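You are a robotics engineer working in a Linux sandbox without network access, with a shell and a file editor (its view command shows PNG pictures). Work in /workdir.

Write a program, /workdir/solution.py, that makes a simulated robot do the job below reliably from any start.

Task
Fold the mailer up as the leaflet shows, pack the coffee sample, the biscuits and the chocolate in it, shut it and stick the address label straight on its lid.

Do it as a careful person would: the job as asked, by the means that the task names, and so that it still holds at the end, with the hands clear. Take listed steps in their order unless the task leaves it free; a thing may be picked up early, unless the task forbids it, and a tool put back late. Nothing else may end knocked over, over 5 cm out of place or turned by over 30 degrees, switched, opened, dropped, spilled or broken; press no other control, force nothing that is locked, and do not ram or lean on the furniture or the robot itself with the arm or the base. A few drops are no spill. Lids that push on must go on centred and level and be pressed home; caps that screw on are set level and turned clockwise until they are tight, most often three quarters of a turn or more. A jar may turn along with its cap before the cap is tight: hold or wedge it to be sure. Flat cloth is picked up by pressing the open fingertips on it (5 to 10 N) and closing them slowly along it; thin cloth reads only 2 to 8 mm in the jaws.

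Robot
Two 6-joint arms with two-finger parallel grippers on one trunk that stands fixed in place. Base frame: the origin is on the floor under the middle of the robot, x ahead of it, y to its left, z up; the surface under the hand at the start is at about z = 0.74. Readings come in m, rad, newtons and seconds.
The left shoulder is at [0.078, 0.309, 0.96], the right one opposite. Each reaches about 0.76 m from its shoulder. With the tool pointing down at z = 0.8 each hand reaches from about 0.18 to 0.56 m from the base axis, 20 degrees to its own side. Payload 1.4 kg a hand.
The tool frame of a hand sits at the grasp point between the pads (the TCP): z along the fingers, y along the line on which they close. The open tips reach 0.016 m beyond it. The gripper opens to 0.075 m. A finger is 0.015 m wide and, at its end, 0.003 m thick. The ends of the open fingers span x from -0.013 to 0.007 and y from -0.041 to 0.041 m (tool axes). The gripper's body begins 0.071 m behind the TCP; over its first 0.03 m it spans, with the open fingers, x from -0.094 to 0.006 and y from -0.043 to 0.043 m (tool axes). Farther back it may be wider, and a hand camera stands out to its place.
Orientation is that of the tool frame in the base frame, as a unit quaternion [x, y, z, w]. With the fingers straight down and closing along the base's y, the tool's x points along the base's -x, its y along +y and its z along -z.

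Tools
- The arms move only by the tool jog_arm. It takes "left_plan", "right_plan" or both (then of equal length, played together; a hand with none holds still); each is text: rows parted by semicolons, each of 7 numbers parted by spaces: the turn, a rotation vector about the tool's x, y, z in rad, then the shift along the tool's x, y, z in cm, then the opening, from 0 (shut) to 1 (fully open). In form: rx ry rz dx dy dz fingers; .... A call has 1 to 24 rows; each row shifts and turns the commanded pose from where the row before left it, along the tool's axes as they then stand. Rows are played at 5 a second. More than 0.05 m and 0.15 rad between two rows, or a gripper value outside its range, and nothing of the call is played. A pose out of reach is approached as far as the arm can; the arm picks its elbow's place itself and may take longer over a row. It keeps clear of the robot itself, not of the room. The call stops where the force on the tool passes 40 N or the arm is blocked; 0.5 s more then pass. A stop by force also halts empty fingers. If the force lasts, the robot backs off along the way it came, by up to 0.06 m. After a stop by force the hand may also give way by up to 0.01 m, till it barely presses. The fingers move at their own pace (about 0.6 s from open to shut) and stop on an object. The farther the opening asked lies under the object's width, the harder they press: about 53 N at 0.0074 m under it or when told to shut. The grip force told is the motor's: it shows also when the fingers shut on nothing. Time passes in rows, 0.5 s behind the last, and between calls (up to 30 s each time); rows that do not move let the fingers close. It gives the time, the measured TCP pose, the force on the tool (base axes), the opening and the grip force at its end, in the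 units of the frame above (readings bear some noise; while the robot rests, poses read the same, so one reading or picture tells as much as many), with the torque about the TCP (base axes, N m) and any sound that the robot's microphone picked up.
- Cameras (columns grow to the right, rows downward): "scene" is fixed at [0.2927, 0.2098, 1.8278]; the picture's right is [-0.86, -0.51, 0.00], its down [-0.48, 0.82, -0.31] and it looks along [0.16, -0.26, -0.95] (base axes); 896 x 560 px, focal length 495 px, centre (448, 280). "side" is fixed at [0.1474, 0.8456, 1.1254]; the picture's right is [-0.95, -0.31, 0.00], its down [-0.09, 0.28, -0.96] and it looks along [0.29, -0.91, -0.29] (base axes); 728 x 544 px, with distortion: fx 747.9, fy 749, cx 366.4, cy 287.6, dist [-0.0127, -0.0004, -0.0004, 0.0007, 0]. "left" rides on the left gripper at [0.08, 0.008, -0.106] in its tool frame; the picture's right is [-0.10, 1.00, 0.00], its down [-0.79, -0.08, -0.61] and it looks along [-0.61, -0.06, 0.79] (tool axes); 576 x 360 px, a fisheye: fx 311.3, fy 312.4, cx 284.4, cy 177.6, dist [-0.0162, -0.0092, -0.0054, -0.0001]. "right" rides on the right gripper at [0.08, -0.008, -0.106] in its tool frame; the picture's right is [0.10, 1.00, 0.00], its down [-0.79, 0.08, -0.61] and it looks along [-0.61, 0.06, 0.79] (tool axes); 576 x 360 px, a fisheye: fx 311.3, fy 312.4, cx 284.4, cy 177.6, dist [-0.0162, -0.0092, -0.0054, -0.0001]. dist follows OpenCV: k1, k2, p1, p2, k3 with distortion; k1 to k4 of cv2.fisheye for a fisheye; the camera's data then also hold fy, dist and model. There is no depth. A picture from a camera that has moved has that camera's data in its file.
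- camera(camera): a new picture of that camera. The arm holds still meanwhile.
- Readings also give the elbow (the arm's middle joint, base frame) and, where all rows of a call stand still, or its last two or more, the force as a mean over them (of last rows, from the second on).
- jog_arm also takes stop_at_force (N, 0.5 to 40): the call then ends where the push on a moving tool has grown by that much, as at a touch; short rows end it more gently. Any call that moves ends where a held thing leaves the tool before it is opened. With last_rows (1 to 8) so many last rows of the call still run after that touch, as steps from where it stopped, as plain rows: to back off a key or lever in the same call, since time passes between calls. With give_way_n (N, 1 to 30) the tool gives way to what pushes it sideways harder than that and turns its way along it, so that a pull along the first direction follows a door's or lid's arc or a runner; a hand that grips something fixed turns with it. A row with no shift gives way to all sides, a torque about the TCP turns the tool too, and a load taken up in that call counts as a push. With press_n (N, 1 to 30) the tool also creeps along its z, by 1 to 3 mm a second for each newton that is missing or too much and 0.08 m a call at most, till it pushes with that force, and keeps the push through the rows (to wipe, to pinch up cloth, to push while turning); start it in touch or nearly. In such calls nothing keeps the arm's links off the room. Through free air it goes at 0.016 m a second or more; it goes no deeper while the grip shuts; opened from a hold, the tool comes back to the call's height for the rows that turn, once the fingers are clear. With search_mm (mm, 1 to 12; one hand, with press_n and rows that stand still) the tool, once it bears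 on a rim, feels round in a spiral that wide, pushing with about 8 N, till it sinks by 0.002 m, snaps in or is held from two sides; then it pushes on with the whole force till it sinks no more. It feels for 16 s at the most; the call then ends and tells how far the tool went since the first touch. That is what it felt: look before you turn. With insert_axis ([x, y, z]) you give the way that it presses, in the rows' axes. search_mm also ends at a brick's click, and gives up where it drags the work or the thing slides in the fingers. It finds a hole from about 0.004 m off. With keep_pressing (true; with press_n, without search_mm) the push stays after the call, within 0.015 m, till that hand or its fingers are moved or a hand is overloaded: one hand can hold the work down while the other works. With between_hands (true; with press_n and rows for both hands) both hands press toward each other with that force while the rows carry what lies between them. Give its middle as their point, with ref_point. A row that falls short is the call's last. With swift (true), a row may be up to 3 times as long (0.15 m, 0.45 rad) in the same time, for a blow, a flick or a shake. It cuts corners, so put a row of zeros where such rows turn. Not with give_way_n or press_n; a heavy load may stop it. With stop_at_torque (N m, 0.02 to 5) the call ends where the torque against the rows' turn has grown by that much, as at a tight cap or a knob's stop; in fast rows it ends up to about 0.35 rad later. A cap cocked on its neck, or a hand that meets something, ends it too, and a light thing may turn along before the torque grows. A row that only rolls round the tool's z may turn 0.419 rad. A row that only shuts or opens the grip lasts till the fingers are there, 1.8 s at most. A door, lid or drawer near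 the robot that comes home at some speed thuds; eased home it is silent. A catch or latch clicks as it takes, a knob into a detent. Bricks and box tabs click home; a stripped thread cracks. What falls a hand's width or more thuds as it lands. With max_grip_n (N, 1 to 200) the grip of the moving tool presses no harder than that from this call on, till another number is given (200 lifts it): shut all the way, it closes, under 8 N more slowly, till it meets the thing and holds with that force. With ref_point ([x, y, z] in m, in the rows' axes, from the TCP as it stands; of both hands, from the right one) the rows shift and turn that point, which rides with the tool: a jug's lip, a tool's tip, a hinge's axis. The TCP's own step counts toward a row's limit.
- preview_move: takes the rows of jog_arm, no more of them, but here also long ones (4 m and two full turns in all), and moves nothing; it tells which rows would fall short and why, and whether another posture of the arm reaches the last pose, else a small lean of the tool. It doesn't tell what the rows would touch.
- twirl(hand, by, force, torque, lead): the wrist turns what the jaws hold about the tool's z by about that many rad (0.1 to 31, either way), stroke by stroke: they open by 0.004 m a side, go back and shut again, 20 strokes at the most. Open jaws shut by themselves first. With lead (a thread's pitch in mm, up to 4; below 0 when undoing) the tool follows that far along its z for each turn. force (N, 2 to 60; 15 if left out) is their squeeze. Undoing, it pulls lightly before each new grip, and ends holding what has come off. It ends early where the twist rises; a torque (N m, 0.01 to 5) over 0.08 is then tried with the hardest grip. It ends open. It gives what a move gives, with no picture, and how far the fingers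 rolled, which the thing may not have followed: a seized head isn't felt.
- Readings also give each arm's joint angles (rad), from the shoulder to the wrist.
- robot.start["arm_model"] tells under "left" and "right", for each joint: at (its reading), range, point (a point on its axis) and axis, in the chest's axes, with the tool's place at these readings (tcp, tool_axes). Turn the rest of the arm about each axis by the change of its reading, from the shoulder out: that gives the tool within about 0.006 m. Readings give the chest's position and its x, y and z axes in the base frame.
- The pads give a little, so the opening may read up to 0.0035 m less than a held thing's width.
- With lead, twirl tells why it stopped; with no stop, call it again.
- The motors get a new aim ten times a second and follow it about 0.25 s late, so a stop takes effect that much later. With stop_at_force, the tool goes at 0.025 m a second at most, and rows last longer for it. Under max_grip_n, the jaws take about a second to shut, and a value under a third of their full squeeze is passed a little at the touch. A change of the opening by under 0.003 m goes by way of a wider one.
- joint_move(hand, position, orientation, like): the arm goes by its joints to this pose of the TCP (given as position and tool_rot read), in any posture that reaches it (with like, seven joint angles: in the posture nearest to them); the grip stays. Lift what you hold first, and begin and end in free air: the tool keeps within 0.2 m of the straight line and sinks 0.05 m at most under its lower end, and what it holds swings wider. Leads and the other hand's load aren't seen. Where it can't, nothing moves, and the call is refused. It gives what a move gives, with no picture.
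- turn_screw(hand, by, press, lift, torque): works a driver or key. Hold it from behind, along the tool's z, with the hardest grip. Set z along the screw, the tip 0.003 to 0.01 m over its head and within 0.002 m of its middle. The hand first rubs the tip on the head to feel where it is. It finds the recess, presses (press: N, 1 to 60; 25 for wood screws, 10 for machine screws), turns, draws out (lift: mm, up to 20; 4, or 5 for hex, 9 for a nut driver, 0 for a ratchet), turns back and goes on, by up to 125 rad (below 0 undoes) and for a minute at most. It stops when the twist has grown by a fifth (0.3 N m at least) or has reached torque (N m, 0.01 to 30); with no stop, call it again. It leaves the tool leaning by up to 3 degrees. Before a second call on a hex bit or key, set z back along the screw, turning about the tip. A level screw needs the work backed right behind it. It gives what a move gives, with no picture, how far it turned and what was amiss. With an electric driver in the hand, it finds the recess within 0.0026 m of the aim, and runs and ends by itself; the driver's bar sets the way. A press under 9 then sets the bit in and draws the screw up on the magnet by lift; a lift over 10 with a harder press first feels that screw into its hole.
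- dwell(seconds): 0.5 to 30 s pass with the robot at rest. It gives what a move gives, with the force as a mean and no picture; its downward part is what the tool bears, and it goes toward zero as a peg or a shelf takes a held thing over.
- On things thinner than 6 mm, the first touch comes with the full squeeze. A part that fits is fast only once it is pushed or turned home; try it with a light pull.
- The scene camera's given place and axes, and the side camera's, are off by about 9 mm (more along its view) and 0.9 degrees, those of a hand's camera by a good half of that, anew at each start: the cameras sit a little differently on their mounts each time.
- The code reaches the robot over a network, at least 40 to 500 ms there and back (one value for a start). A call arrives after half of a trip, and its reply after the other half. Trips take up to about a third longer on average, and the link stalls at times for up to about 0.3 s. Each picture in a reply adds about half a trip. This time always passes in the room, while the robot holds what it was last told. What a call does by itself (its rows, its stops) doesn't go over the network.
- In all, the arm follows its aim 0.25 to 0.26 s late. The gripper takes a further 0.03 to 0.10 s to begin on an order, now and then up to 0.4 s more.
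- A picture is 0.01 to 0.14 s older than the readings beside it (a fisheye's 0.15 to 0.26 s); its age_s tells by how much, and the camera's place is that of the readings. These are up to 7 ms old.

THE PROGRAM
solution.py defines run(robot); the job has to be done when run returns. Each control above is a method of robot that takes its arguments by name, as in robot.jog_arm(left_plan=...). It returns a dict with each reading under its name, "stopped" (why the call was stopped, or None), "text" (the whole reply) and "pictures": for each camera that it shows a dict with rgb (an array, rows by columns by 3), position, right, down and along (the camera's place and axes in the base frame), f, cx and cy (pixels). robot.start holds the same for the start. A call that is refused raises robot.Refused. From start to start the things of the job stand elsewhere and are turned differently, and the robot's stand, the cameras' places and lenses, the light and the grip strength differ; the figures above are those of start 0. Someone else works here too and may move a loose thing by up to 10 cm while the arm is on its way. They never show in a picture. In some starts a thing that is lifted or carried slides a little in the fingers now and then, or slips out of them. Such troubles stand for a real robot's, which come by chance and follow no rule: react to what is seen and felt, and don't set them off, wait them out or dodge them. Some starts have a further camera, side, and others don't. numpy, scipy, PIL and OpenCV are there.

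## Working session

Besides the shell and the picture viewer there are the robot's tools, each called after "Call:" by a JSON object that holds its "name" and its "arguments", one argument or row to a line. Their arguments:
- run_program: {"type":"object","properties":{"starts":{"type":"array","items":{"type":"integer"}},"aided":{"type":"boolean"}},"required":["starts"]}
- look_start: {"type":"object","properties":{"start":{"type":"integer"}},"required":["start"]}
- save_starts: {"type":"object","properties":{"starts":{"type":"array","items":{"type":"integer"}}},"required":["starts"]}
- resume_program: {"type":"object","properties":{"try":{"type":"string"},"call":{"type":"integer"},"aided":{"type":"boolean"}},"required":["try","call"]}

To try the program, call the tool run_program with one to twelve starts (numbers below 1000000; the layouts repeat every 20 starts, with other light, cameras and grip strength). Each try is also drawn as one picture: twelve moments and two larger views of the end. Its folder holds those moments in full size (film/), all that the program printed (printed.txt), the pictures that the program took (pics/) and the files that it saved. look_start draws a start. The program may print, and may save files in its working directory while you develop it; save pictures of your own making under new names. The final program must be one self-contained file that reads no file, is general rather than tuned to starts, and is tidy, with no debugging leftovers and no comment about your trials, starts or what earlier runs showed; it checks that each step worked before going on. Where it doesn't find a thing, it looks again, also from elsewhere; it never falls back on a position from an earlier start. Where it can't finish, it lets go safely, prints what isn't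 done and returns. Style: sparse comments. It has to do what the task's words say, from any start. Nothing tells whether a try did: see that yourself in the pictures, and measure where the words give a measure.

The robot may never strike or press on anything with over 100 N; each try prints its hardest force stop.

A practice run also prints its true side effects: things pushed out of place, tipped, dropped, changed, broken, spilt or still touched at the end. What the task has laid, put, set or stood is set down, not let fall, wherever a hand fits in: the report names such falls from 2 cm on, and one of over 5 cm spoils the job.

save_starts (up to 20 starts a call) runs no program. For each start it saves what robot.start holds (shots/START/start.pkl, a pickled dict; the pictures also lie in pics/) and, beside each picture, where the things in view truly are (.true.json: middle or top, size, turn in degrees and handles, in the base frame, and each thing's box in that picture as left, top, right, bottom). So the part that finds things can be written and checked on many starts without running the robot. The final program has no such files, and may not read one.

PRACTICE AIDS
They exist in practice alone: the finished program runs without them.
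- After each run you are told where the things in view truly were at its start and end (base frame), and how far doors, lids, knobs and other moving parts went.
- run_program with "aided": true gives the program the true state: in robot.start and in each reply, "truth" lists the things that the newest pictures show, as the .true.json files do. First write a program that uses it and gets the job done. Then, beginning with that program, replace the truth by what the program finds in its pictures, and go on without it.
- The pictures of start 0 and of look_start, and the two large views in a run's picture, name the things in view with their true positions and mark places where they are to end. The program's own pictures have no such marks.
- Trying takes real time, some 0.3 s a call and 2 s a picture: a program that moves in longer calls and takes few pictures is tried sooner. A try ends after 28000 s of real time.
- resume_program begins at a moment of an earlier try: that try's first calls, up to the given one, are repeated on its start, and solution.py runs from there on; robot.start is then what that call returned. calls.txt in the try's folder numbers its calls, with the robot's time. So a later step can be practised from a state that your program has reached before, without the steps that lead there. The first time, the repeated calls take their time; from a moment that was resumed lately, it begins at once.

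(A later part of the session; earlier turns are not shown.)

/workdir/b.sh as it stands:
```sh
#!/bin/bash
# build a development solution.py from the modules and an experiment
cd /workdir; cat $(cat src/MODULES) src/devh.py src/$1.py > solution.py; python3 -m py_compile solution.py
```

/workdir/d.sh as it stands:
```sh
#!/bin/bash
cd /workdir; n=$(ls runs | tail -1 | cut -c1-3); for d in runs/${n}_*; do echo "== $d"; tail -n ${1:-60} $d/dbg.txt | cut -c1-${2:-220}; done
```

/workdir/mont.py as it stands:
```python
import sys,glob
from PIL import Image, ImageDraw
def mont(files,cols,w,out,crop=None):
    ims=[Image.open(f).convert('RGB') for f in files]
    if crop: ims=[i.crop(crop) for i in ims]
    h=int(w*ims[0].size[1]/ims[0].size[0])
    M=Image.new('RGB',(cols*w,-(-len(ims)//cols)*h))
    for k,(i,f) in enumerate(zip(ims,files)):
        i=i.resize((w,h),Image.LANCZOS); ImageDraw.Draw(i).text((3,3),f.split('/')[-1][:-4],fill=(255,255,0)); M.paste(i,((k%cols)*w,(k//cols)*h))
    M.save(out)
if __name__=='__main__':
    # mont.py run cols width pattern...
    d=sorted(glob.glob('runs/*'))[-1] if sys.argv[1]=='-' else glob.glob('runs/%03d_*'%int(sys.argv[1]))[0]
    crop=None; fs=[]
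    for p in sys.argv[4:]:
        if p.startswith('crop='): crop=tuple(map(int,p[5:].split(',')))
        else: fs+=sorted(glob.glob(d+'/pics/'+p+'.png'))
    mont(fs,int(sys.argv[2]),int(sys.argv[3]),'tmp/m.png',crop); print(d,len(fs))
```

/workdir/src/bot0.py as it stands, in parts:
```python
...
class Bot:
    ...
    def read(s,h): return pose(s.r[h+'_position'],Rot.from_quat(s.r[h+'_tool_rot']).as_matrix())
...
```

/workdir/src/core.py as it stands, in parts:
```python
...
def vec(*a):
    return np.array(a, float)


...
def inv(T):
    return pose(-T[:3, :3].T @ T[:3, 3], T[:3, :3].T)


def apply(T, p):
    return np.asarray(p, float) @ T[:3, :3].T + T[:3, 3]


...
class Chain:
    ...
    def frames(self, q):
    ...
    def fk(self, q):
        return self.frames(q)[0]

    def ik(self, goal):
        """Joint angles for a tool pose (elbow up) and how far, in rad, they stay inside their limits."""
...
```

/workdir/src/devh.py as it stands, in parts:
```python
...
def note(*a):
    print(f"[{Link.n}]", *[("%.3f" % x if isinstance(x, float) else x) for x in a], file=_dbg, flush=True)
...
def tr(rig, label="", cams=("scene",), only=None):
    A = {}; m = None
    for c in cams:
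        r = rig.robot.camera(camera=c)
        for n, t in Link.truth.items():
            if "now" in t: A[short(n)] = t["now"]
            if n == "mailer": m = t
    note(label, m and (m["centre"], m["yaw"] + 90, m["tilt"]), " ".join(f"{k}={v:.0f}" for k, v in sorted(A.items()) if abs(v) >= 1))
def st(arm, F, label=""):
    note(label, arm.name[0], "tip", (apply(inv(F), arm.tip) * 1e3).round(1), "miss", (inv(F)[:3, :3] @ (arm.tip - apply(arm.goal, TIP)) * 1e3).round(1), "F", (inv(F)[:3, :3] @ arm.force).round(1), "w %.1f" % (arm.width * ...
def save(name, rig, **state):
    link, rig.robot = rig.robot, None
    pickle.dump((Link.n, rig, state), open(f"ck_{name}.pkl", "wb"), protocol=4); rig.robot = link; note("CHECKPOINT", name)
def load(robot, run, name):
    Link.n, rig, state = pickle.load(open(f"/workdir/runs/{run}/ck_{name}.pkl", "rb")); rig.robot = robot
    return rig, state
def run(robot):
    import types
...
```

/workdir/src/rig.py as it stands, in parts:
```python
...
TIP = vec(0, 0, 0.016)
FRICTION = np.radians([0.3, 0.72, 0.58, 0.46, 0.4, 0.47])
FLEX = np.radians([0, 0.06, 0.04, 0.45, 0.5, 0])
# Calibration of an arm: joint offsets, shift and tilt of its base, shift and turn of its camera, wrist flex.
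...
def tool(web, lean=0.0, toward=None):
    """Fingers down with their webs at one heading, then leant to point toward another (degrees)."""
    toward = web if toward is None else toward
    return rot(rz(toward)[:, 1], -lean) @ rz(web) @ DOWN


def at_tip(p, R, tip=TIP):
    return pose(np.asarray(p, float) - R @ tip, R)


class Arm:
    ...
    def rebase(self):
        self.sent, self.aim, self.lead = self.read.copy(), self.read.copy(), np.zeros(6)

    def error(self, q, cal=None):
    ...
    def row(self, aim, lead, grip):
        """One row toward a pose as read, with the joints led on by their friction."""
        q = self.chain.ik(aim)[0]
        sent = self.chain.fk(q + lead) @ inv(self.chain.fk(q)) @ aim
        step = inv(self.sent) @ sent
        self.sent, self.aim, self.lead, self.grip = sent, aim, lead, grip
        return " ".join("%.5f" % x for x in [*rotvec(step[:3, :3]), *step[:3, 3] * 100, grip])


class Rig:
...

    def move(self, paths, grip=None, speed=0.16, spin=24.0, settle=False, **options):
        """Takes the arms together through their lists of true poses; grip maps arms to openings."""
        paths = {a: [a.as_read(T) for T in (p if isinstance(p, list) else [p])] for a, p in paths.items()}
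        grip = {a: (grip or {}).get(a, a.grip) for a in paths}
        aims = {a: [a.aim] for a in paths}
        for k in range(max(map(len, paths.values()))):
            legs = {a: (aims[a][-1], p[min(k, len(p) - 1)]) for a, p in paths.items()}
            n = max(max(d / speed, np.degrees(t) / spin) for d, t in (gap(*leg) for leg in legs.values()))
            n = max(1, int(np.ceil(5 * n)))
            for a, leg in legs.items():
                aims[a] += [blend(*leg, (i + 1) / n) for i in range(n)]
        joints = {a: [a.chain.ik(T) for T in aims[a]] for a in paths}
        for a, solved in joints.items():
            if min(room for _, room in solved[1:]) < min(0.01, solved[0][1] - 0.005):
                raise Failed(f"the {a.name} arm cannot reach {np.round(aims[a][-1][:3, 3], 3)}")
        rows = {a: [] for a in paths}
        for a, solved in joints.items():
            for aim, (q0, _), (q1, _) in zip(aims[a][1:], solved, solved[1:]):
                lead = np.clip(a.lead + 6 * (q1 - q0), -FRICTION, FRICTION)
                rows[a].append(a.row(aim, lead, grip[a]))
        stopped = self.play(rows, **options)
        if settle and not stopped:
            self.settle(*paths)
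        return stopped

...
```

Call:
{"name": "resume_program", "arguments": {
  "try": "007_start17",
  "call": 28
}}

```text
start 17: the program ran to its end; ended at 132 s after 51 calls; force stops 0; side effects: none; picture: runs/009_start17/film.png
truly, at the start (base frame, m): mailer middle [0.341, -0.033, 0.741], turned -101.0 degrees; coffee sample middle [0.593, 0.288, 0.756], turned 88.0 degrees; mailer inside top [0.345, -0.034, 0.743], turned -101.0 degrees; biscuits middle [0.499, 0.302, 0.756], turned 79.0 degrees; chocolate middle [0.407, 0.305, 0.756], turned 87.0 degrees; address label middle [0.436, -0.362, 0.815], turned -101.0 degrees; mailer right outer wall middle [0.317, -0.16, 0.741], turned to -0.0 degrees (shut 90.0, open 0.0); mailer right wall top middle [0.309, -0.198, 0.741], turned to 0.0 degrees (shut 90.0, open 0.0); mailer right front ear middle [0.228, -0.13, 0.741], turned to -0.0 degrees (shut 90.0, open 0.0); mailer right back ear middle [0.41, -0.165, 0.741], turned to 0.0 degrees (shut 90.0, open 0.0); mailer front wall middle [0.249, -0.015, 0.741], turned to 0.0 degrees (shut 90.0, open 0.0); mailer back wall middle [0.434, -0.051, 0.741], turned to -0.0 degrees (shut 90.0, open 0.0); mailer right inner wall middle [0.302, -0.235, 0.741], turned to 0.0 degrees (shut 90.0, open 0.0); mailer right lid wing middle [0.504, -0.176, 0.741], turned to 0.0 degrees (shut 90.0, open 0.0); mailer left outer wall middle [0.366, 0.093, 0.741], turned to -0.0 degrees (shut 90.0, open 0.0); mailer lid middle [0.525, -0.069, 0.741], turned to -0.0 degrees (shut 90.0, open 0.0)
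truly, at the end (base frame, m): mailer middle [0.341, -0.033, 0.741], turned -101.0 degrees; coffee sample middle [0.593, 0.288, 0.756], turned 88.0 degrees; mailer inside top [0.345, -0.034, 0.743], turned -101.0 degrees; biscuits middle [0.499, 0.302, 0.756], turned 79.0 degrees; chocolate middle [0.407, 0.305, 0.756], turned 87.0 degrees; address label middle [0.436, -0.362, 0.815], turned -101.0 degrees; mailer back wall middle [0.434, -0.051, 0.741], turned to -0.0 degrees (shut 90.0, open 0.0); mailer left outer wall middle [0.366, 0.093, 0.741], turned to -0.0 degrees (shut 90.0, open 0.0); mailer left back ear middle [0.455, 0.063, 0.741], turned to 0.0 degrees (shut 90.0, open 0.0); mailer right back ear middle [0.41, -0.165, 0.741], turned to 0.0 degrees (shut 90.0, open 0.0); mailer front wall middle [0.249, -0.015, 0.741], turned to 0.0 degrees (shut 90.0, open 0.0); mailer right outer wall middle [0.317, -0.16, 0.741], turned to -0.0 degrees (shut 90.0, open 0.0); mailer left wall top middle [0.373, 0.132, 0.741], turned to 0.0 degrees (shut 90.0, open 0.0); mailer lid middle [0.525, -0.069, 0.741], turned to -0.0 degrees (shut 90.0, open 0.0); mailer left front ear middle [0.272, 0.099, 0.741], turned to -0.0 degrees (shut 90.0, open 0.0); mailer right wall top middle [0.309, -0.198, 0.741], turned to 0.0 degrees (shut 90.0, open 0.0)
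truly, parts that move: mailer right outer wall turns from 90 (shut) to 0 (open) degrees: -0 at the start, -0 to -0 on the way, -0 at the end; mailer right wall top turns from 90 (shut) to 0 (open) degrees: 0 at the start, 0 to 0 on the way, 0 at the end; mailer right front ear turns from 90 (shut) to 0 (open) degrees: -0 at the start, -0 to -0 on the way, -0 at the end; mailer right back ear turns from 90 (shut) to 0 (open) degrees: 0 at the start, 0 to 0 on the way, 0 at the end; mailer front wall turns from 90 (shut) to 0 (open) degrees: 0 at the start, 0 to 0 on the way, 0 at the end; mailer back wall turns from 90 (shut) to 0 (open) degrees: -0 at the start, -0 to -0 on the way, -0 at the end; mailer right inner wall turns from 90 (shut) to 0 (open) degrees: 0 at the start, 0 to 0 on the way, 0 at the end; mailer right lid wing turns from 90 (shut) to 0 (open) degrees: 0 at the start, 0 to 0 on the way, 0 at the end
```

```bash
cd /workdir; ./d.sh; python3 mont.py - 3 576 '*left' '*side'
```

```text
== runs/009_start17
[34]  r tip [  -1.2 -289.8    0.1] miss [-1.2  0.2  0.1] F [-0.4  0.3  6.1] w 0.1
[36]  r tip [  -1.3 -289.3   -1.7] miss [-1.3  0.7 18.3] F [-1.3 -1.2 29.5] w 0.1
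[38]  r tip [  -0.7 -289.4   -1.5] miss [-8.7  0.6 18.5] F [-2.7 -1.8 23.6] w 0.1
[40]  r tip [  -1.4 -289.4   -1.5] miss [ 6.6  0.6 18.5] F [ 2.6 -2.2 24.8] w 0.1
[42]  r tip [  -1.3 -288.6   -1.7] miss [-1.3 -6.6 18.3] F [-1.4 -3.6 28.1] w 0.1
[44]  r tip [  -0.7 -291.9   -1.2] miss [-0.7  6.1 18.8] F [-0.3  2.1 24.8] w 0.1
[46]  r tip [  -1.4 -288.1   -1.7] miss [ -1.4 -13.1  18.3] F [ 1.7 -4.8 25.5] w 0.1
[48]  r tip [  -0.6 -290.4    0.3] miss [-0.6 -0.4  5.3] F [3.3 1.6 3.8] w 0.1
[52] 0 [-52.171  -0.205] -0.933 0.026
[52] 1 [-60.231  -1.24 ] -0.942 0.082
[52] 2 [-66.837  -0.321] -0.797 0.035
[52] 3 [-13.663  -0.429] -0.769 0.124
[52] 4 [-14.741   0.004] -0.918 0.084
[52] 5 [-6.99   0.005] -0.877 0.043
runs/009_start17 6
```

View /workdir/tmp/m.png

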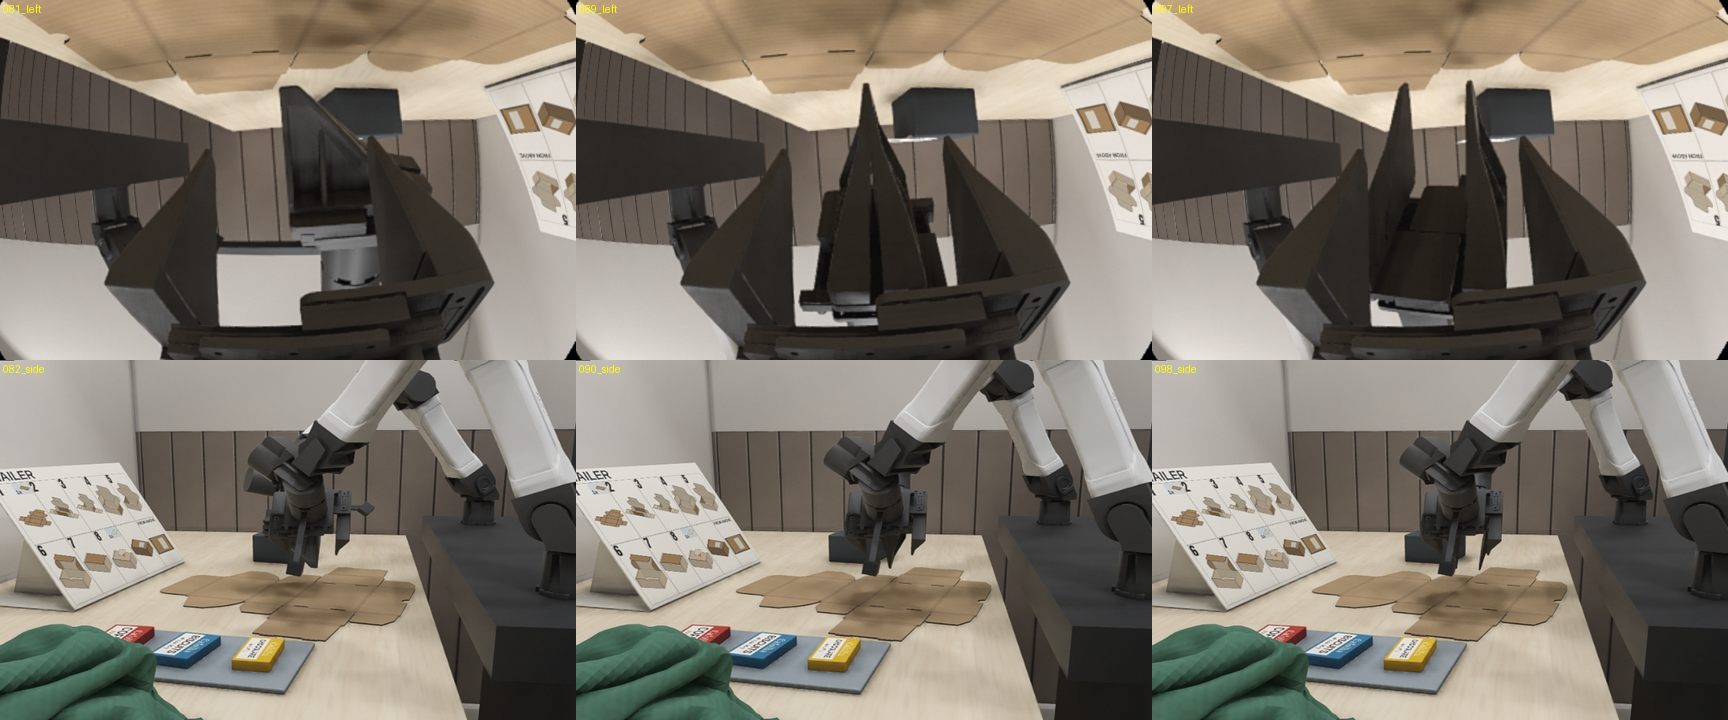

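```bash
cd /workdir; python3 - <<'E'
s=open('src/rig.py').read()
s=s.replace('''FLEX = np''','''STIFFNESS = vec(75, 75, 75, 12, 12, 10)
FLEX = np''')
s=s.replace('''        self.sent, self.aim, self.lead = self.read.copy(), self.read.copy(), np.zeros(6)
''','''        self.sent, self.aim, self.lead, self.push = self.read.copy(), self.read.copy(), np.zeros(6), np.zeros(3)
''')
s=s.replace('''        """One row toward a pose as read, with the joints led on by their friction."""
        q = self.chain.ik(aim)[0]
        sent = self.chain.fk(q + lead) @ inv(self.chain.fk(q)) @ aim
''','''        """One row toward a pose as read, with the joints led on by their friction and by the push."""
        q = self.chain.ik(aim)[0]
        T, points, axes = self.chain.frames(q)
        load = np.cross(axes, apply(T, TIP) - points) @ self.push / STIFFNESS
        sent = self.chain.fk(q + lead + load) @ inv(T) @ aim
''')
s=s.replace('''    def move(self, paths, grip=None, speed''','''    def move(self, paths, grip=None, push=None, speed''')
s=s.replace('''            for aim, (q0, _), (q1, _) in zip(aims[a][1:], solved, solved[1:]):
                lead = np.clip(a.lead + 6 * (q1 - q0), -FRICTION, FRICTION)
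''','''            force = np.array((push or {}).get(a, (0, 0, 0)), float)
            for aim, (q0, _), (q1, _) in zip(aims[a][1:], solved, solved[1:]):
                lead = np.clip(a.lead + 6 * (q1 - q0), -FRICTION, FRICTION)
                a.push = a.push + np.clip(force - a.push, -ramp, ramp)
''')
s=s.replace('''        joints = {a: [a''','''        ramp = 3.0
        change = max(np.abs(np.array((push or {}).get(a, (0, 0, 0))) - a.push).max() for a in paths)
        for a in paths:
            aims[a] += aims[a][-1:] * (int(np.ceil(change / ramp)) + 1 - len(aims[a]))
        joints = {a: [a''')
open('src/rig.py','w').write(s)
s=open('src/devh.py').read()
s=s.replace("rig.robot = robot\n","rig.robot = robot\n    for a in rig.arms.values(): a.__dict__.setdefault('push', np.zeros(3))\n")
s=s.replace('''f"{k}={v:.0f}" for k, v in sorted(A.items()) if abs(v) >= 1''','''f"{k}={v:.0f}" for k, v in sorted(A.items()) if abs(v) >= 0.7''')
open('src/devh.py','w').write(s)
E
cat > src/x1.py <<'E'
def main(robot):
    rig,S=load(robot,'007_start17','cal'); F=S['F']; W=F[:3,:3]
    L,R=rig.left,rig.right
    RL=tool(0,20,-60)
    rig.move({L:F@at_tip((0,0.04,0.03),RL)},{L:0},settle=True)
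    rig.move({L:F@at_tip((0,0.04,0.003),RL)},speed=0.03)
    rig.move({L:L.pose},push={L:(0,0,-15)}); st(L,F)
    save('hold',rig,F=F)
    for name,lean,g,f in (('closed15',15,0,2.5),('open10',10,.5,2.5),('open30',30,.5,2.5),('open55',55,.5,2.5),('closed55',55,0,2.5)):
        RR=tool(0,lean,90); tip=vec(0,-g*0.0375,0.016)
        P=lambda v,z:F@at_tip((0,v,z),RR,tip)
        rig.move({R:P(-.25,0.03)},{R:g},settle=True)
        rig.move({R:P(-.25,0.0)},speed=0.03)
        rig.move({R:P(-.238,-0.001)},speed=0.02); rig.move({R:P(-.238,-0.001)},push={R:W@(0,f,0)})
        note(name,apply(inv(F)@R.pose,tip)*1e3)
        for z in (0.003,0.007,0.015):
            rig.move({R:P(-.238,z)},push={R:W@(0,f,0)},speed=0.01); note('  ',z,apply(inv(F)@R.pose,tip)*1e3); tr(rig,name,('right',))
        rig.move({R:P(-.26,0.02)},speed=0.05); tr(rig,'off',('right',))
E
./b.sh x1
```

```text
(no output)
```

Call:
{"name": "resume_program", "arguments": {
  "try": "007_start17",
  "call": 28,
  "aided": true
}}

```text
start 17: the program ran to its end; ended at 160 s after 82 calls; force stops 0; side effects: gift box is still touched; picture: runs/010_start17/film.png
truly, at the start (base frame, m): mailer middle [0.341, -0.033, 0.741], turned -101.0 degrees; coffee sample middle [0.593, 0.288, 0.756], turned 88.0 degrees; mailer inside top [0.345, -0.034, 0.743], turned -101.0 degrees; biscuits middle [0.499, 0.302, 0.756], turned 79.0 degrees; chocolate middle [0.407, 0.305, 0.756], turned 87.0 degrees; address label middle [0.436, -0.362, 0.815], turned -101.0 degrees; mailer right outer wall middle [0.317, -0.16, 0.741], turned to -0.0 degrees (shut 90.0, open 0.0); mailer right wall top middle [0.309, -0.198, 0.741], turned to 0.0 degrees (shut 90.0, open 0.0); mailer right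 front ear middle [0.228, -0.13, 0.741], turned to -0.0 degrees (shut 90.0, open 0.0); mailer right back ear middle [0.41, -0.165, 0.741], turned to 0.0 degrees (shut 90.0, open 0.0); mailer front wall middle [0.249, -0.015, 0.741], turned to 0.0 degrees (shut 90.0, open 0.0); mailer back wall middle [0.434, -0.051, 0.741], turned to -0.0 degrees (shut 90.0, open 0.0); mailer right inner wall middle [0.302, -0.235, 0.741], turned to 0.0 degrees (shut 90.0, open 0.0); mailer right lid wing middle [0.504, -0.176, 0.741], turned to 0.0 degrees (shut 90.0, open 0.0); mailer left outer wall middle [0.366, 0.093, 0.741], turned to -0.0 degrees (shut 90.0, open 0.0); mailer lid middle [0.525, -0.069, 0.741], turned to -0.0 degrees (shut 90.0, open 0.0)
truly, at the end (base frame, m): mailer middle [0.341, -0.033, 0.741], turned -101.0 degrees; coffee sample middle [0.593, 0.288, 0.756], turned 88.0 degrees; mailer inside top [0.345, -0.034, 0.743], turned -101.0 degrees; biscuits middle [0.499, 0.302, 0.756], turned 79.0 degrees; chocolate middle [0.407, 0.305, 0.756], turned 87.0 degrees; address label middle [0.436, -0.362, 0.815], turned -101.0 degrees; mailer right inner wall middle [0.302, -0.235, 0.744], turned to 0.8 degrees (shut 90.0, open 0.0); mailer left outer wall middle [0.366, 0.093, 0.742], turned to 0.0 degrees (shut 90.0, open 0.0); mailer front wall middle [0.249, -0.015, 0.742], turned to 0.0 degrees (shut 90.0, open 0.0); mailer back wall middle [0.434, -0.051, 0.741], turned to 0.0 degrees (shut 90.0, open 0.0); mailer left front ear middle [0.272, 0.099, 0.742], turned to 0.0 degrees (shut 90.0, open 0.0); mailer right wall top middle [0.309, -0.198, 0.742], turned to 1.0 degrees (shut 90.0, open 0.0); mailer left back ear middle [0.455, 0.063, 0.742],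 turned to 0.0 degrees (shut 90.0, open 0.0); mailer left wall top middle [0.373, 0.132, 0.742], turned to -0.0 degrees (shut 90.0, open 0.0); mailer right outer wall middle [0.316, -0.16, 0.742], turned to 0.5 degrees (shut 90.0, open 0.0); mailer left inner wall middle [0.381, 0.169, 0.742], turned to -0.0 degrees (shut 90.0, open 0.0)
truly, parts that move: mailer right outer wall turns from 90 (shut) to 0 (open) degrees: -0 at the start, -0 to 4.4 on the way, 0.5 at the end; mailer right wall top turns from 90 (shut) to 0 (open) degrees: 0 at the start, 0 to 2.1 on the way, 1 at the end; mailer right front ear turns from 90 (shut) to 0 (open) degrees: -0 at the start, -0 to -0 on the way, 0 at the end; mailer right back ear turns from 90 (shut) to 0 (open) degrees: 0 at the start, 0 to 0 on the way, 0 at the end; mailer front wall turns from 90 (shut) to 0 (open) degrees: 0 at the start, 0 to 0 on the way, 0 at the end; mailer back wall turns from 90 (shut) to 0 (open) degrees: -0 at the start, -0 to -0 on the way, 0 at the end; mailer right inner wall turns from 90 (shut) to 0 (open) degrees: 0 at the start, 0 to 1.8 on the way, 0.8 at the end; mailer right lid wing turns from 90 (shut) to 0 (open) degrees: 0 at the start, 0 to 0 on the way, 0 at the end
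```

```bash
cd /workdir; ./d.sh
```

```text
== runs/010_start17
[35]  l tip [-1.2 41.   2.7] miss [-0.5  1.5 -1.6] F [ 2.2  0.6 15.9] w 0.0
[35] CHECKPOINT hold
[43] closed15 [  -2.9   -247.315    0.193]
[44]    0.003 [  -3.07  -237.4      2.555]
[45] closed15 ([0.341, -0.033, 0.741], -11.0, 0) 
[46]    0.007 [   2.653 -230.344    8.404]
[47] closed15 ([0.341, -0.033, 0.741], -11.0, 0) 
[48]    0.015 [   2.472 -229.93    16.152]
[49] closed15 ([0.341, -0.033, 0.741], -11.0, 0) 
[51] off ([0.341, -0.033, 0.741], -11.0, 0) 
[56] open10 [   0.915 -235.856    0.847]
[57]    0.003 [   1.105 -236.343    2.408]
[58] open10 ([0.341, -0.033, 0.741], -11.0, 0) 
[59]    0.007 [   1.275 -236.306    7.482]
[60] open10 ([0.341, -0.033, 0.741], -11.0, 0) Router=2
[61]    0.015 [   4.339 -230.191   16.317]
[62] open10 ([0.341, -0.033, 0.741], -11.0, 0) 
[64] off ([0.341, -0.033, 0.741], -11.0, 0) 
[72] open30 [   0.117 -234.962    2.171]
[73]    0.003 [  -0.267 -235.107    3.33 ]
[74] open30 ([0.341, -0.033, 0.741], -11.0, 0) 
[75]    0.007 [   0.507 -234.841    8.716]
[76] open30 ([0.341, -0.033, 0.741], -11.0, 0) Rinner=1 Router=2 Rtop=1
[77]    0.015 [   0.364 -234.252   16.485]
[78] open30 ([0.341, -0.033, 0.741], -11.0, 0) Rinner=2 Router=4 Rtop=2
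[80] off ([0.341, -0.033, 0.741], -11.0, 0) Rinner=1 Rtop=1
[87] open55 [  -1.139 -234.349    4.503]
[88]    0.003 [  -1.362 -234.429    4.583]
[89] open55 ([0.341, -0.033, 0.741], -11.0, 0) 
[90]    0.007 [  -1.257 -234.366    7.307]
[91] open55 ([0.341, -0.033, 0.741], -11.0, 0) Router=1
[92]    0.015 [  -6.16  -232.606   17.447]
[93] open55 ([0.341, -0.033, 0.741], -11.0, 0) Rinner=1 Rtop=1
[95] off ([0.341, -0.033, 0.741], -11.0, 0) Rinner=1 Rtop=1
[102] closed55 [   3.745 -235.569    4.519]
[103]    0.003 [   3.95  -236.106    5.517]
[104] closed55 ([0.341, -0.033, 0.741], -11.0, 0) Rinner=1 Rtop=1
[105]    0.007 [   3.43  -236.027    9.73 ]
[106] closed55 ([0.341, -0.033, 0.741], -11.0, 0) Rinner=1 Rtop=1
[107]    0.015 [   0.18  -235.416   18.584]
[108] closed55 ([0.341, -0.033, 0.741], -11.0, 0) Rinner=1 Rtop=1
[110] off ([0.341, -0.033, 0.741], -11.0, 0) Rinner=1 Rtop=1
```

```bash
cd /workdir; cat > src/x1.py <<'E'
def main(robot):
    rig,S=load(robot,'010_start17','hold'); F=S['F']; W=F[:3,:3]
    L,R=rig.left,rig.right
    g=.5;f=2.5; tip=vec(0,-g*0.0375,0.016)
    P=lambda v,z,lean=30:F@at_tip((0,v,z),tool(0,lean,90),tip)
    def s(l): note(l,apply(inv(F)@R.pose,tip)*1e3,apply(inv(F)@R.goal,tip)*1e3); tr(rig,l,('right',))
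    rig.move({R:P(-.25,0.03)},{R:g},settle=True)
    rig.move({R:P(-.25,0.0)},speed=0.03)
    rig.move({R:P(-.238,-0.001)},speed=0.02); rig.move({R:P(-.238,-0.001)},push={R:W@(0,f,0)})
    rig.move({R:P(-.238,0.02)},push={R:W@(0,f,0)},speed=0.01); s('20')
    rig.move({R:P(-.232,0.035,50)},push={R:W@(0,f,0)},speed=0.01); s('35')
    rig.move({R:P(-.20,0.04,50)},speed=0.01); s('in')
    save('under',rig,F=F)
    for a in (30,45,60,75,90,105,120,135):
        arc=lambda a,r:P(-.0932-r*np.cos(np.radians(a)),r*np.sin(np.radians(a)),45)
        rig.move({R:[arc(x,0.058) for x in np.arange(30,a+1,5)]},speed=0.03); s(a)
        rig.move({R:[arc(x,0.058) for x in np.arange(a,24,-5)]+[P(-.2,0.015,45)]},speed=0.05); s('  off')
        if a==90: rig.robot.camera(camera='scene')
E
./b.sh x1
```

```text
(no output)
```

Call:
{"name": "resume_program", "arguments": {
  "try": "010_start17",
  "call": 35,
  "aided": true
}}

```text
start 17: the program ran to its end; ended at 188 s after 52 calls; force stops 0; side effects: gift box is still touched; picture: runs/011_start17/film.png
truly, at the start (base frame, m): mailer middle [0.341, -0.033, 0.741], turned -101.0 degrees; coffee sample middle [0.593, 0.288, 0.756], turned 88.0 degrees; mailer inside top [0.345, -0.034, 0.743], turned -101.0 degrees; biscuits middle [0.499, 0.302, 0.756], turned 79.0 degrees; chocolate middle [0.407, 0.305, 0.756], turned 87.0 degrees; address label middle [0.436, -0.362, 0.815], turned -101.0 degrees; mailer right outer wall middle [0.317, -0.16, 0.741], turned to -0.0 degrees (shut 90.0, open 0.0); mailer right wall top middle [0.309, -0.198, 0.741], turned to 0.0 degrees (shut 90.0, open 0.0); mailer right front ear middle [0.228, -0.13, 0.741], turned to -0.0 degrees (shut 90.0, open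 0.0); mailer right back ear middle [0.41, -0.165, 0.741], turned to 0.0 degrees (shut 90.0, open 0.0); mailer front wall middle [0.249, -0.015, 0.741], turned to 0.0 degrees (shut 90.0, open 0.0); mailer back wall middle [0.434, -0.051, 0.741], turned to -0.0 degrees (shut 90.0, open 0.0); mailer right inner wall middle [0.302, -0.235, 0.741], turned to 0.0 degrees (shut 90.0, open 0.0); mailer right lid wing middle [0.504, -0.176, 0.741], turned to 0.0 degrees (shut 90.0, open 0.0); mailer left outer wall middle [0.366, 0.093, 0.741], turned to -0.0 degrees (shut 90.0, open 0.0); mailer lid middle [0.525, -0.069, 0.741], turned to -0.0 degrees (shut 90.0, open 0.0)
truly, at the end (base frame, m): mailer middle [0.341, -0.033, 0.741], turned -101.0 degrees; coffee sample middle [0.593, 0.288, 0.756], turned 88.0 degrees; mailer inside top [0.345, -0.034, 0.743], turned -101.0 degrees; biscuits middle [0.499, 0.302, 0.756], turned 79.0 degrees; chocolate middle [0.407, 0.305, 0.756], turned 87.0 degrees; address label middle [0.436, -0.362, 0.815], turned -101.0 degrees; mailer right inner wall middle [0.302, -0.236, 0.742], turned to -0.0 degrees (shut 90.0, open 0.0); mailer right wall top middle [0.309, -0.198, 0.742], turned to -0.0 degrees (shut 90.0, open 0.0); mailer right outer wall middle [0.317, -0.16, 0.741], turned to 0.0 degrees (shut 90.0, open 0.0); mailer left outer wall middle [0.366, 0.093, 0.742], turned to 0.0 degrees (shut 90.0, open 0.0); mailer front wall middle [0.249, -0.015, 0.741], turned to 0.0 degrees (shut 90.0, open 0.0); mailer back wall middle [0.434, -0.051, 0.741], turned to 0.0 degrees (shut 90.0, open 0.0); mailer left front ear middle [0.272, 0.099, 0.742], turned to 0.0 degrees (shut 90.0, open 0.0); mailer left back ear middle [0.455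, 0.063, 0.741], turned to 0.0 degrees (shut 90.0, open 0.0); mailer left wall top middle [0.373, 0.131, 0.742], turned to -0.0 degrees (shut 90.0, open 0.0); mailer right back ear middle [0.41, -0.165, 0.742], turned to 0.0 degrees (shut 90.0, open 0.0)
truly, parts that move: mailer right outer wall turns from 90 (shut) to 0 (open) degrees: -0 at the start, -0 to -0 on the way, 0 at the end; mailer right wall top turns from 90 (shut) to 0 (open) degrees: 0 at the start, 0 to 0 on the way, -0 at the end; mailer right front ear turns from 90 (shut) to 0 (open) degrees: -0 at the start, -0 to -0 on the way, 0 at the end; mailer right back ear turns from 90 (shut) to 0 (open) degrees: 0 at the start, 0 to 0 on the way, 0 at the end; mailer front wall turns from 90 (shut) to 0 (open) degrees: 0 at the start, 0 to 0 on the way, 0 at the end; mailer back wall turns from 90 (shut) to 0 (open) degrees: -0 at the start, -0 to -0 on the way, 0 at the end; mailer right inner wall turns from 90 (shut) to 0 (open) degrees: 0 at the start, 0 to 0 on the way, -0 at the end; mailer right lid wing turns from 90 (shut) to 0 (open) degrees: 0 at the start, 0 to 0 on the way, 0 at the end
```

```bash
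cd /workdir; ./d.sh; python3 mont.py - 5 384 '*right'
```

```text
== runs/011_start17
[44] 20 [   1.098 -230.442   21.664] [   0.    -237.999   20.   ]
[45] 20 ([0.341, -0.033, 0.741], -11.0, 0) 
[46] 35 [  -1.366 -225.982   36.529] [   0.001 -231.999   35.   ]
[47] 35 ([0.341, -0.033, 0.741], -11.0, 0) 
[48] in [  -1.161 -198.135   39.336] [   0.001 -200.      40.   ]
[49] in ([0.341, -0.033, 0.741], -11.0, 0) 
[49] CHECKPOINT under
[50] 30 [  -1.93  -142.244   28.194] [   0.    -143.429   29.   ]
[51] 30 ([0.341, -0.033, 0.741], -11.0, 0) 
[52]   off [  -0.259 -198.324   13.563] [   0.    -199.999   15.   ]
[53]   off ([0.341, -0.033, 0.741], -11.0, 0) 
[54] 45 [   1.424 -132.798   40.907] [  -0.    -134.212   41.012]
[55] 45 ([0.341, -0.033, 0.741], -11.0, 0) 
[56]   off [   0.299 -199.629   13.011] [   0.    -199.999   15.   ]
[57]   off ([0.341, -0.033, 0.741], -11.0, 0) 
[58] 60 [   2.929 -120.031   51.148] [  -0.   -122.2    50.23]
[59] 60 ([0.341, -0.033, 0.741], -11.0, 0) 
[60]   off [  -0.862 -199.146   13.938] [   0.    -199.999   15.   ]
[61]   off ([0.341, -0.033, 0.741], -11.0, 0) 
[62] 75 [   0.831 -106.49    55.646] [  -0.    -108.211   56.024]
[63] 75 ([0.341, -0.033, 0.741], -11.0, 0) 
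[64]   off [   0.81  -199.725   12.987] [   0.    -199.999   15.   ]
[65]   off ([0.341, -0.033, 0.741], -11.0, 0) 
[66] 90 [  1.057 -91.628  58.607] [ -0.  -93.2  58. ]
[67] 90 ([0.341, -0.033, 0.741], -11.0, 0) 
[68]   off [   0.321 -199.279   13.613] [   0.    -199.999   15.   ]
[69]   off ([0.341, -0.033, 0.741], -11.0, 0) 
[72] 105 [  0.563 -76.538  55.256] [ -0.    -78.188  56.024]
[73] 105 ([0.341, -0.033, 0.741], -11.0, 0) 
[74]   off [   0.286 -198.073   13.983] [   0.    -199.999   15.   ]
[75]   off ([0.341, -0.033, 0.741], -11.0, 0) 
[77] 120 [  0.154 -62.522  48.6  ] [ -0.   -64.2   50.23]
[78] 120 ([0.341, -0.033, 0.741], -11.0, 0) 
[80]   off [   0.202 -199.648   13.539] [   0.    -199.999   15.   ]
[81]   off ([0.341, -0.033, 0.741], -11.0, 0) 
[83] 135 [  0.601 -49.8    39.459] [ -0.001 -52.188  41.012]
[84] 135 ([0.341, -0.033, 0.741], -11.0, 0) 
[86]   off [  -0.076 -198.696   13.683] [   0.    -199.999   15.   ]
[87]   off ([0.341, -0.033, 0.741], -11.0, 0) 
runs/011_start17 19
```

View /workdir/tmp/m.png

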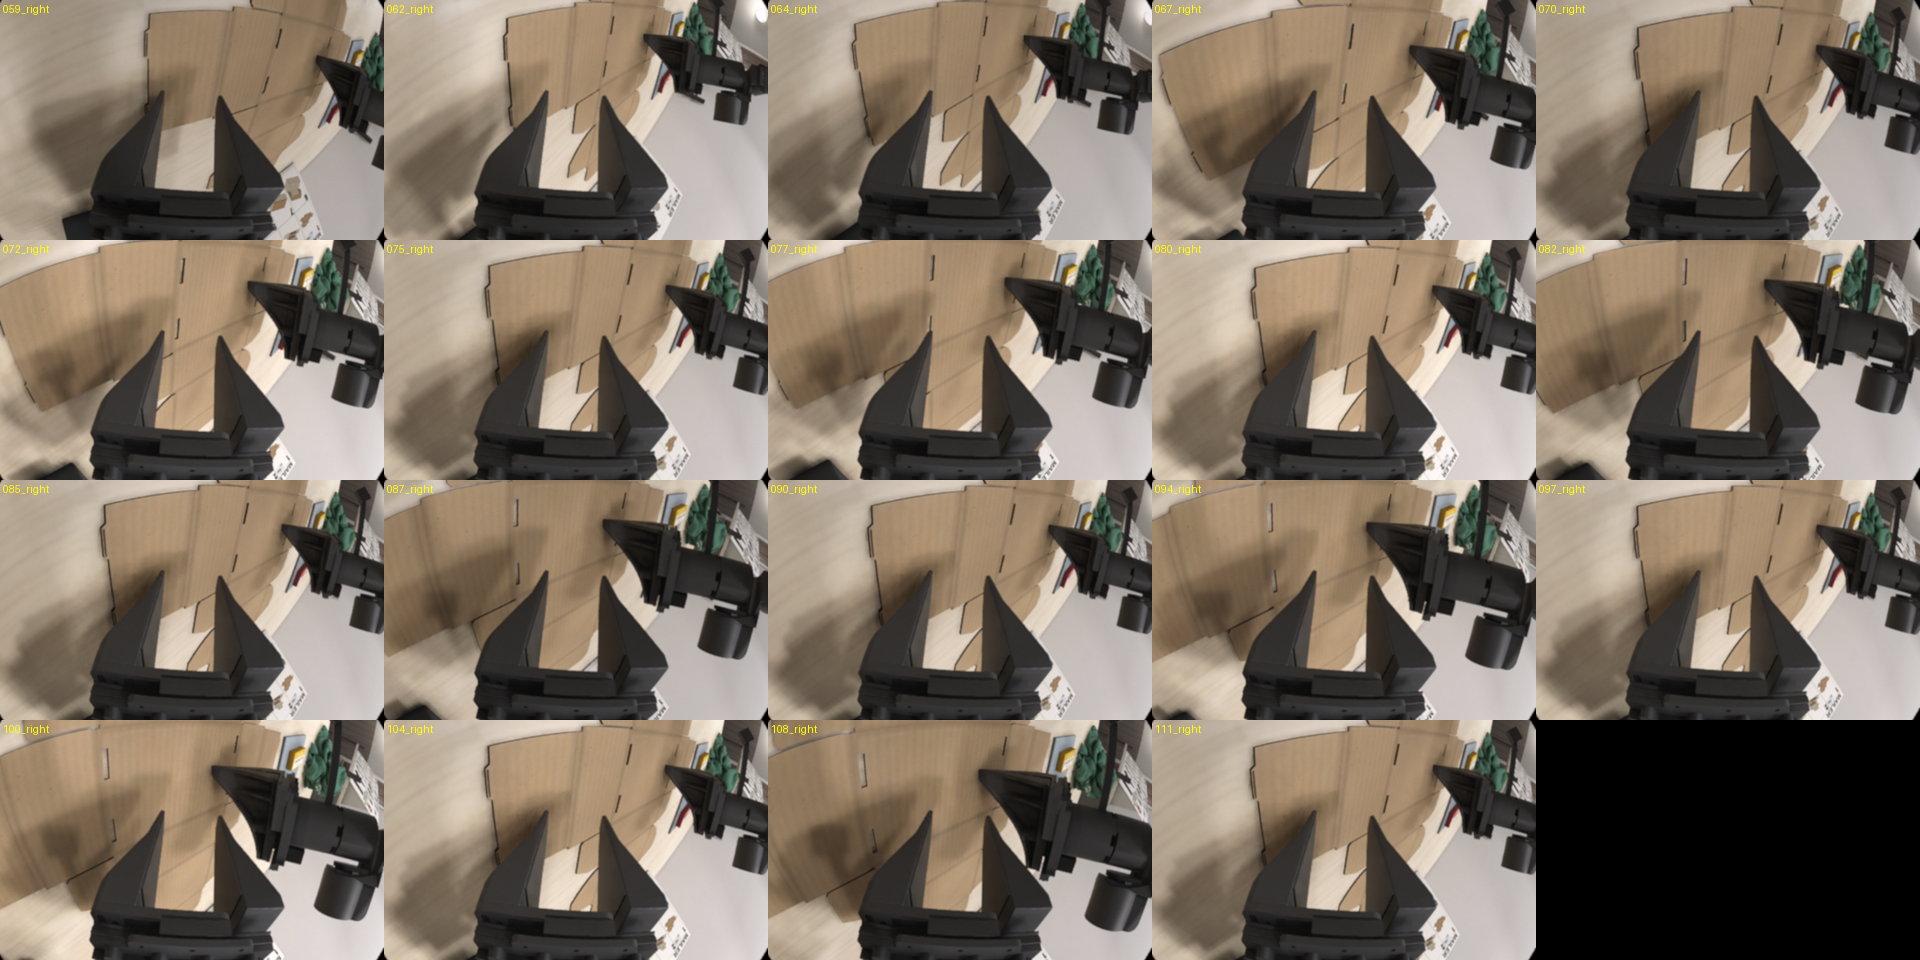

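```bash
cd /workdir; cat > src/x1.py <<'E'
def main(robot):
    rig,S=load(robot,'010_start17','hold'); F=S['F']; W=F[:3,:3]
    L,R=rig.left,rig.right
    g=.5; tip=vec(0,-g*0.0375,0.016)
    for lean,f in ((0,3),(0,6),(15,3),(15,6),(30,3),(30,6),(42,3),(42,6)):
        P=lambda v,z:F@at_tip((0,v,z),tool(0,lean,90),tip)
        t=lambda:(apply(inv(F)@R.pose,tip)*1e3).round(1)
        rig.move({R:P(-.248,0.02)},{R:g},settle=True)
        rig.move({R:P(-.248,0.0)},push={R:(0,0,-2)},speed=0.03); a=t()
        rig.move({R:P(-.238,0)},push={R:W@(0,f+1,-2)},speed=0.02); b=t()
        rig.move({R:P(-.236,0.008)},push={R:W@(0,f,0)},speed=0.02); c=t()
        rig.move({R:P(-.235,0.02)},push={R:W@(0,f,0.5)},speed=0.02); tr(rig,f'{lean} {f} {a} {b} {c} {t()}',('right',))
        rig.move({R:P(-.25,0.02)},speed=0.05)
        rig.move({R:[P(-.225,0.03),P(-.225,-.002),P(-.225,.02)]},speed=0.05)
E
./b.sh x1
```

```text
(no output)
```

Call:
{"name": "resume_program", "arguments": {
  "try": "010_start17",
  "call": 35,
  "aided": true
}}

```text
start 17: the program ran to its end; ended at 185 s after 80 calls; force stops 0; side effects: gift box is still touched; picture: runs/012_start17/film.png
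truly, at the start (base frame, m): mailer middle [0.341, -0.033, 0.741], turned -101.0 degrees; coffee sample middle [0.593, 0.288, 0.756], turned 88.0 degrees; mailer inside top [0.345, -0.034, 0.743], turned -101.0 degrees; biscuits middle [0.499, 0.302, 0.756], turned 79.0 degrees; chocolate middle [0.407, 0.305, 0.756], turned 87.0 degrees; address label middle [0.436, -0.362, 0.815], turned -101.0 degrees; mailer right outer wall middle [0.317, -0.16, 0.741], turned to -0.0 degrees (shut 90.0, open 0.0); mailer right wall top middle [0.309, -0.198, 0.741], turned to 0.0 degrees (shut 90.0, open 0.0); mailer right front ear middle [0.228, -0.13, 0.741], turned to -0.0 degrees (shut 90.0, open 0.0); mailer right back ear middle [0.41, -0.165, 0.741], turned to 0.0 degrees (shut 90.0, open 0.0); mailer front wall middle [0.249, -0.015, 0.741], turned to 0.0 degrees (shut 90.0, open 0.0); mailer back wall middle [0.434, -0.051, 0.741], turned to -0.0 degrees (shut 90.0, open 0.0); mailer right inner wall middle [0.302, -0.235, 0.741], turned to 0.0 degrees (shut 90.0, open 0.0); mailer right lid wing middle [0.504, -0.176, 0.741], turned to 0.0 degrees (shut 90.0, open 0.0); mailer left outer wall middle [0.366, 0.093, 0.741], turned to -0.0 degrees (shut 90.0, open 0.0); mailer lid middle [0.525, -0.069, 0.741], turned to -0.0 degrees (shut 90.0, open 0.0)
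truly, at the end (base frame, m): mailer middle [0.341, -0.033, 0.741], turned -101.0 degrees; coffee sample middle [0.593, 0.288, 0.756], turned 88.0 degrees; mailer inside top [0.345, -0.034, 0.743], turned -101.0 degrees; biscuits middle [0.499, 0.302, 0.756], turned 79.0 degrees; chocolate middle [0.407, 0.305, 0.756], turned 87.0 degrees; address label middle [0.436, -0.362, 0.815], turned -101.0 degrees; mailer right inner wall middle [0.302, -0.235, 0.742], turned to 0.0 degrees (shut 90.0, open 0.0); mailer right wall top middle [0.309, -0.198, 0.742], turned to -0.0 degrees (shut 90.0, open 0.0); mailer left outer wall middle [0.366, 0.094, 0.742], turned to 0.0 degrees (shut 90.0, open 0.0); mailer front wall middle [0.249, -0.015, 0.742], turned to 0.1 degrees (shut 90.0, open 0.0); mailer right outer wall middle [0.317, -0.159, 0.741], turned to 0.0 degrees (shut 90.0, open 0.0); mailer back wall middle [0.434, -0.051, 0.741], turned to 0.0 degrees (shut 90.0, open 0.0); mailer left front ear middle [0.272, 0.099, 0.742], turned to 0.0 degrees (shut 90.0, open 0.0); mailer left back ear middle [0.455, 0.064, 0.742], turned to 0.0 degrees (shut 90.0, open 0.0); mailer left wall top middle [0.373, 0.132, 0.742], turned to -0.0 degrees (shut 90.0, open 0.0); mailer right back ear middle [0.411, -0.165, 0.742], turned to 0.0 degrees (shut 90.0, open 0.0)
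truly, parts that move: mailer right outer wall turns from 90 (shut) to 0 (open) degrees: -0 at the start, -0 to 3.6 on the way, 0 at the end; mailer right wall top turns from 90 (shut) to 0 (open) degrees: 0 at the start, -0.2 to 5.5 on the way, -0 at the end; mailer right front ear turns from 90 (shut) to 0 (open) degrees: -0 at the start, -0 to -0 on the way, -0 at the end; mailer right back ear turns from 90 (shut) to 0 (open) degrees: 0 at the start, 0 to 0 on the way, 0 at the end; mailer front wall turns from 90 (shut) to 0 (open) degrees: 0 at the start, 0 to 0.1 on the way, 0.1 at the end; mailer back wall turns from 90 (shut) to 0 (open) degrees: -0 at the start, -0 to -0 on the way, 0 at the end; mailer right inner wall turns from 90 (shut) to 0 (open) degrees: 0 at the start, 0 to 5.4 on the way, 0 at the end; mailer right lid wing turns from 90 (shut) to 0 (open) degrees: 0 at the start, 0 to 0 on the way, 0 at the end
```

```bash
cd /workdir; ./d.sh
```

```text
== runs/012_start17
[44] 0 3 [  -2.6 -249.2    2.2] [  -1.7 -237.5    3. ] [   5.  -226.1    8.7] [   6.8 -224.    20.2] ([0.341, -0.033, 0.741], -11.0, 0) 
[52] 0 6 [  -2.3 -249.7    2. ] [   0.8 -234.5    2.3] [   7.4 -213.3    9.3] [  10.7 -211.    21.6] ([0.341, -0.033, 0.741], -11.0, 0) 
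[60] 15 3 [  -4.2 -249.6   -0.2] [  -4.7 -246.2    0.4] [   2.1 -227.6    9.7] [   4.9 -225.3   22. ] ([0.341, -0.033, 0.741], -11.0, 0) 
[71] 15 6 [  -3.9 -249.2   -0.1] [  -2.4 -234.     0.5] [  -2.1 -234.     8.5] [  -1.8 -232.7   21.1] ([0.341, -0.033, 0.741], -11.0, 0) Rinner=4 Router=4 Rtop=4
[83] 30 3 [  -2.9 -248.1    0.8] [  -1.4 -233.7    3.2] [  -2.2 -227.8    9.8] [   3.5 -224.6   23.8] ([0.341, -0.033, 0.741], -11.0, 0) 
[94] 30 6 [  -2.5 -247.8    0.9] [  -0.1 -232.9    3.1] [  -3.6 -219.3   12.9] [  -0.6 -216.7   27.8] ([0.341, -0.033, 0.741], -11.0, 0) 
[104] 42 3 [  -2.1 -249.7    1.6] [  -1.7 -234.     3.1] [  -5.9 -228.9    9.8] [  -3.7 -225.7   24.7] ([0.341, -0.033, 0.741], -11.0, 0) 
[113] 42 6 [  -3.2 -249.4    1.8] [  -2.4 -232.3    4.8] [  -3.4 -232.     8.8] [  -3.1 -230.4   22.4] ([0.341, -0.033, 0.741], -11.0, 0) Rinner=5 Router=2 Rtop=6
```

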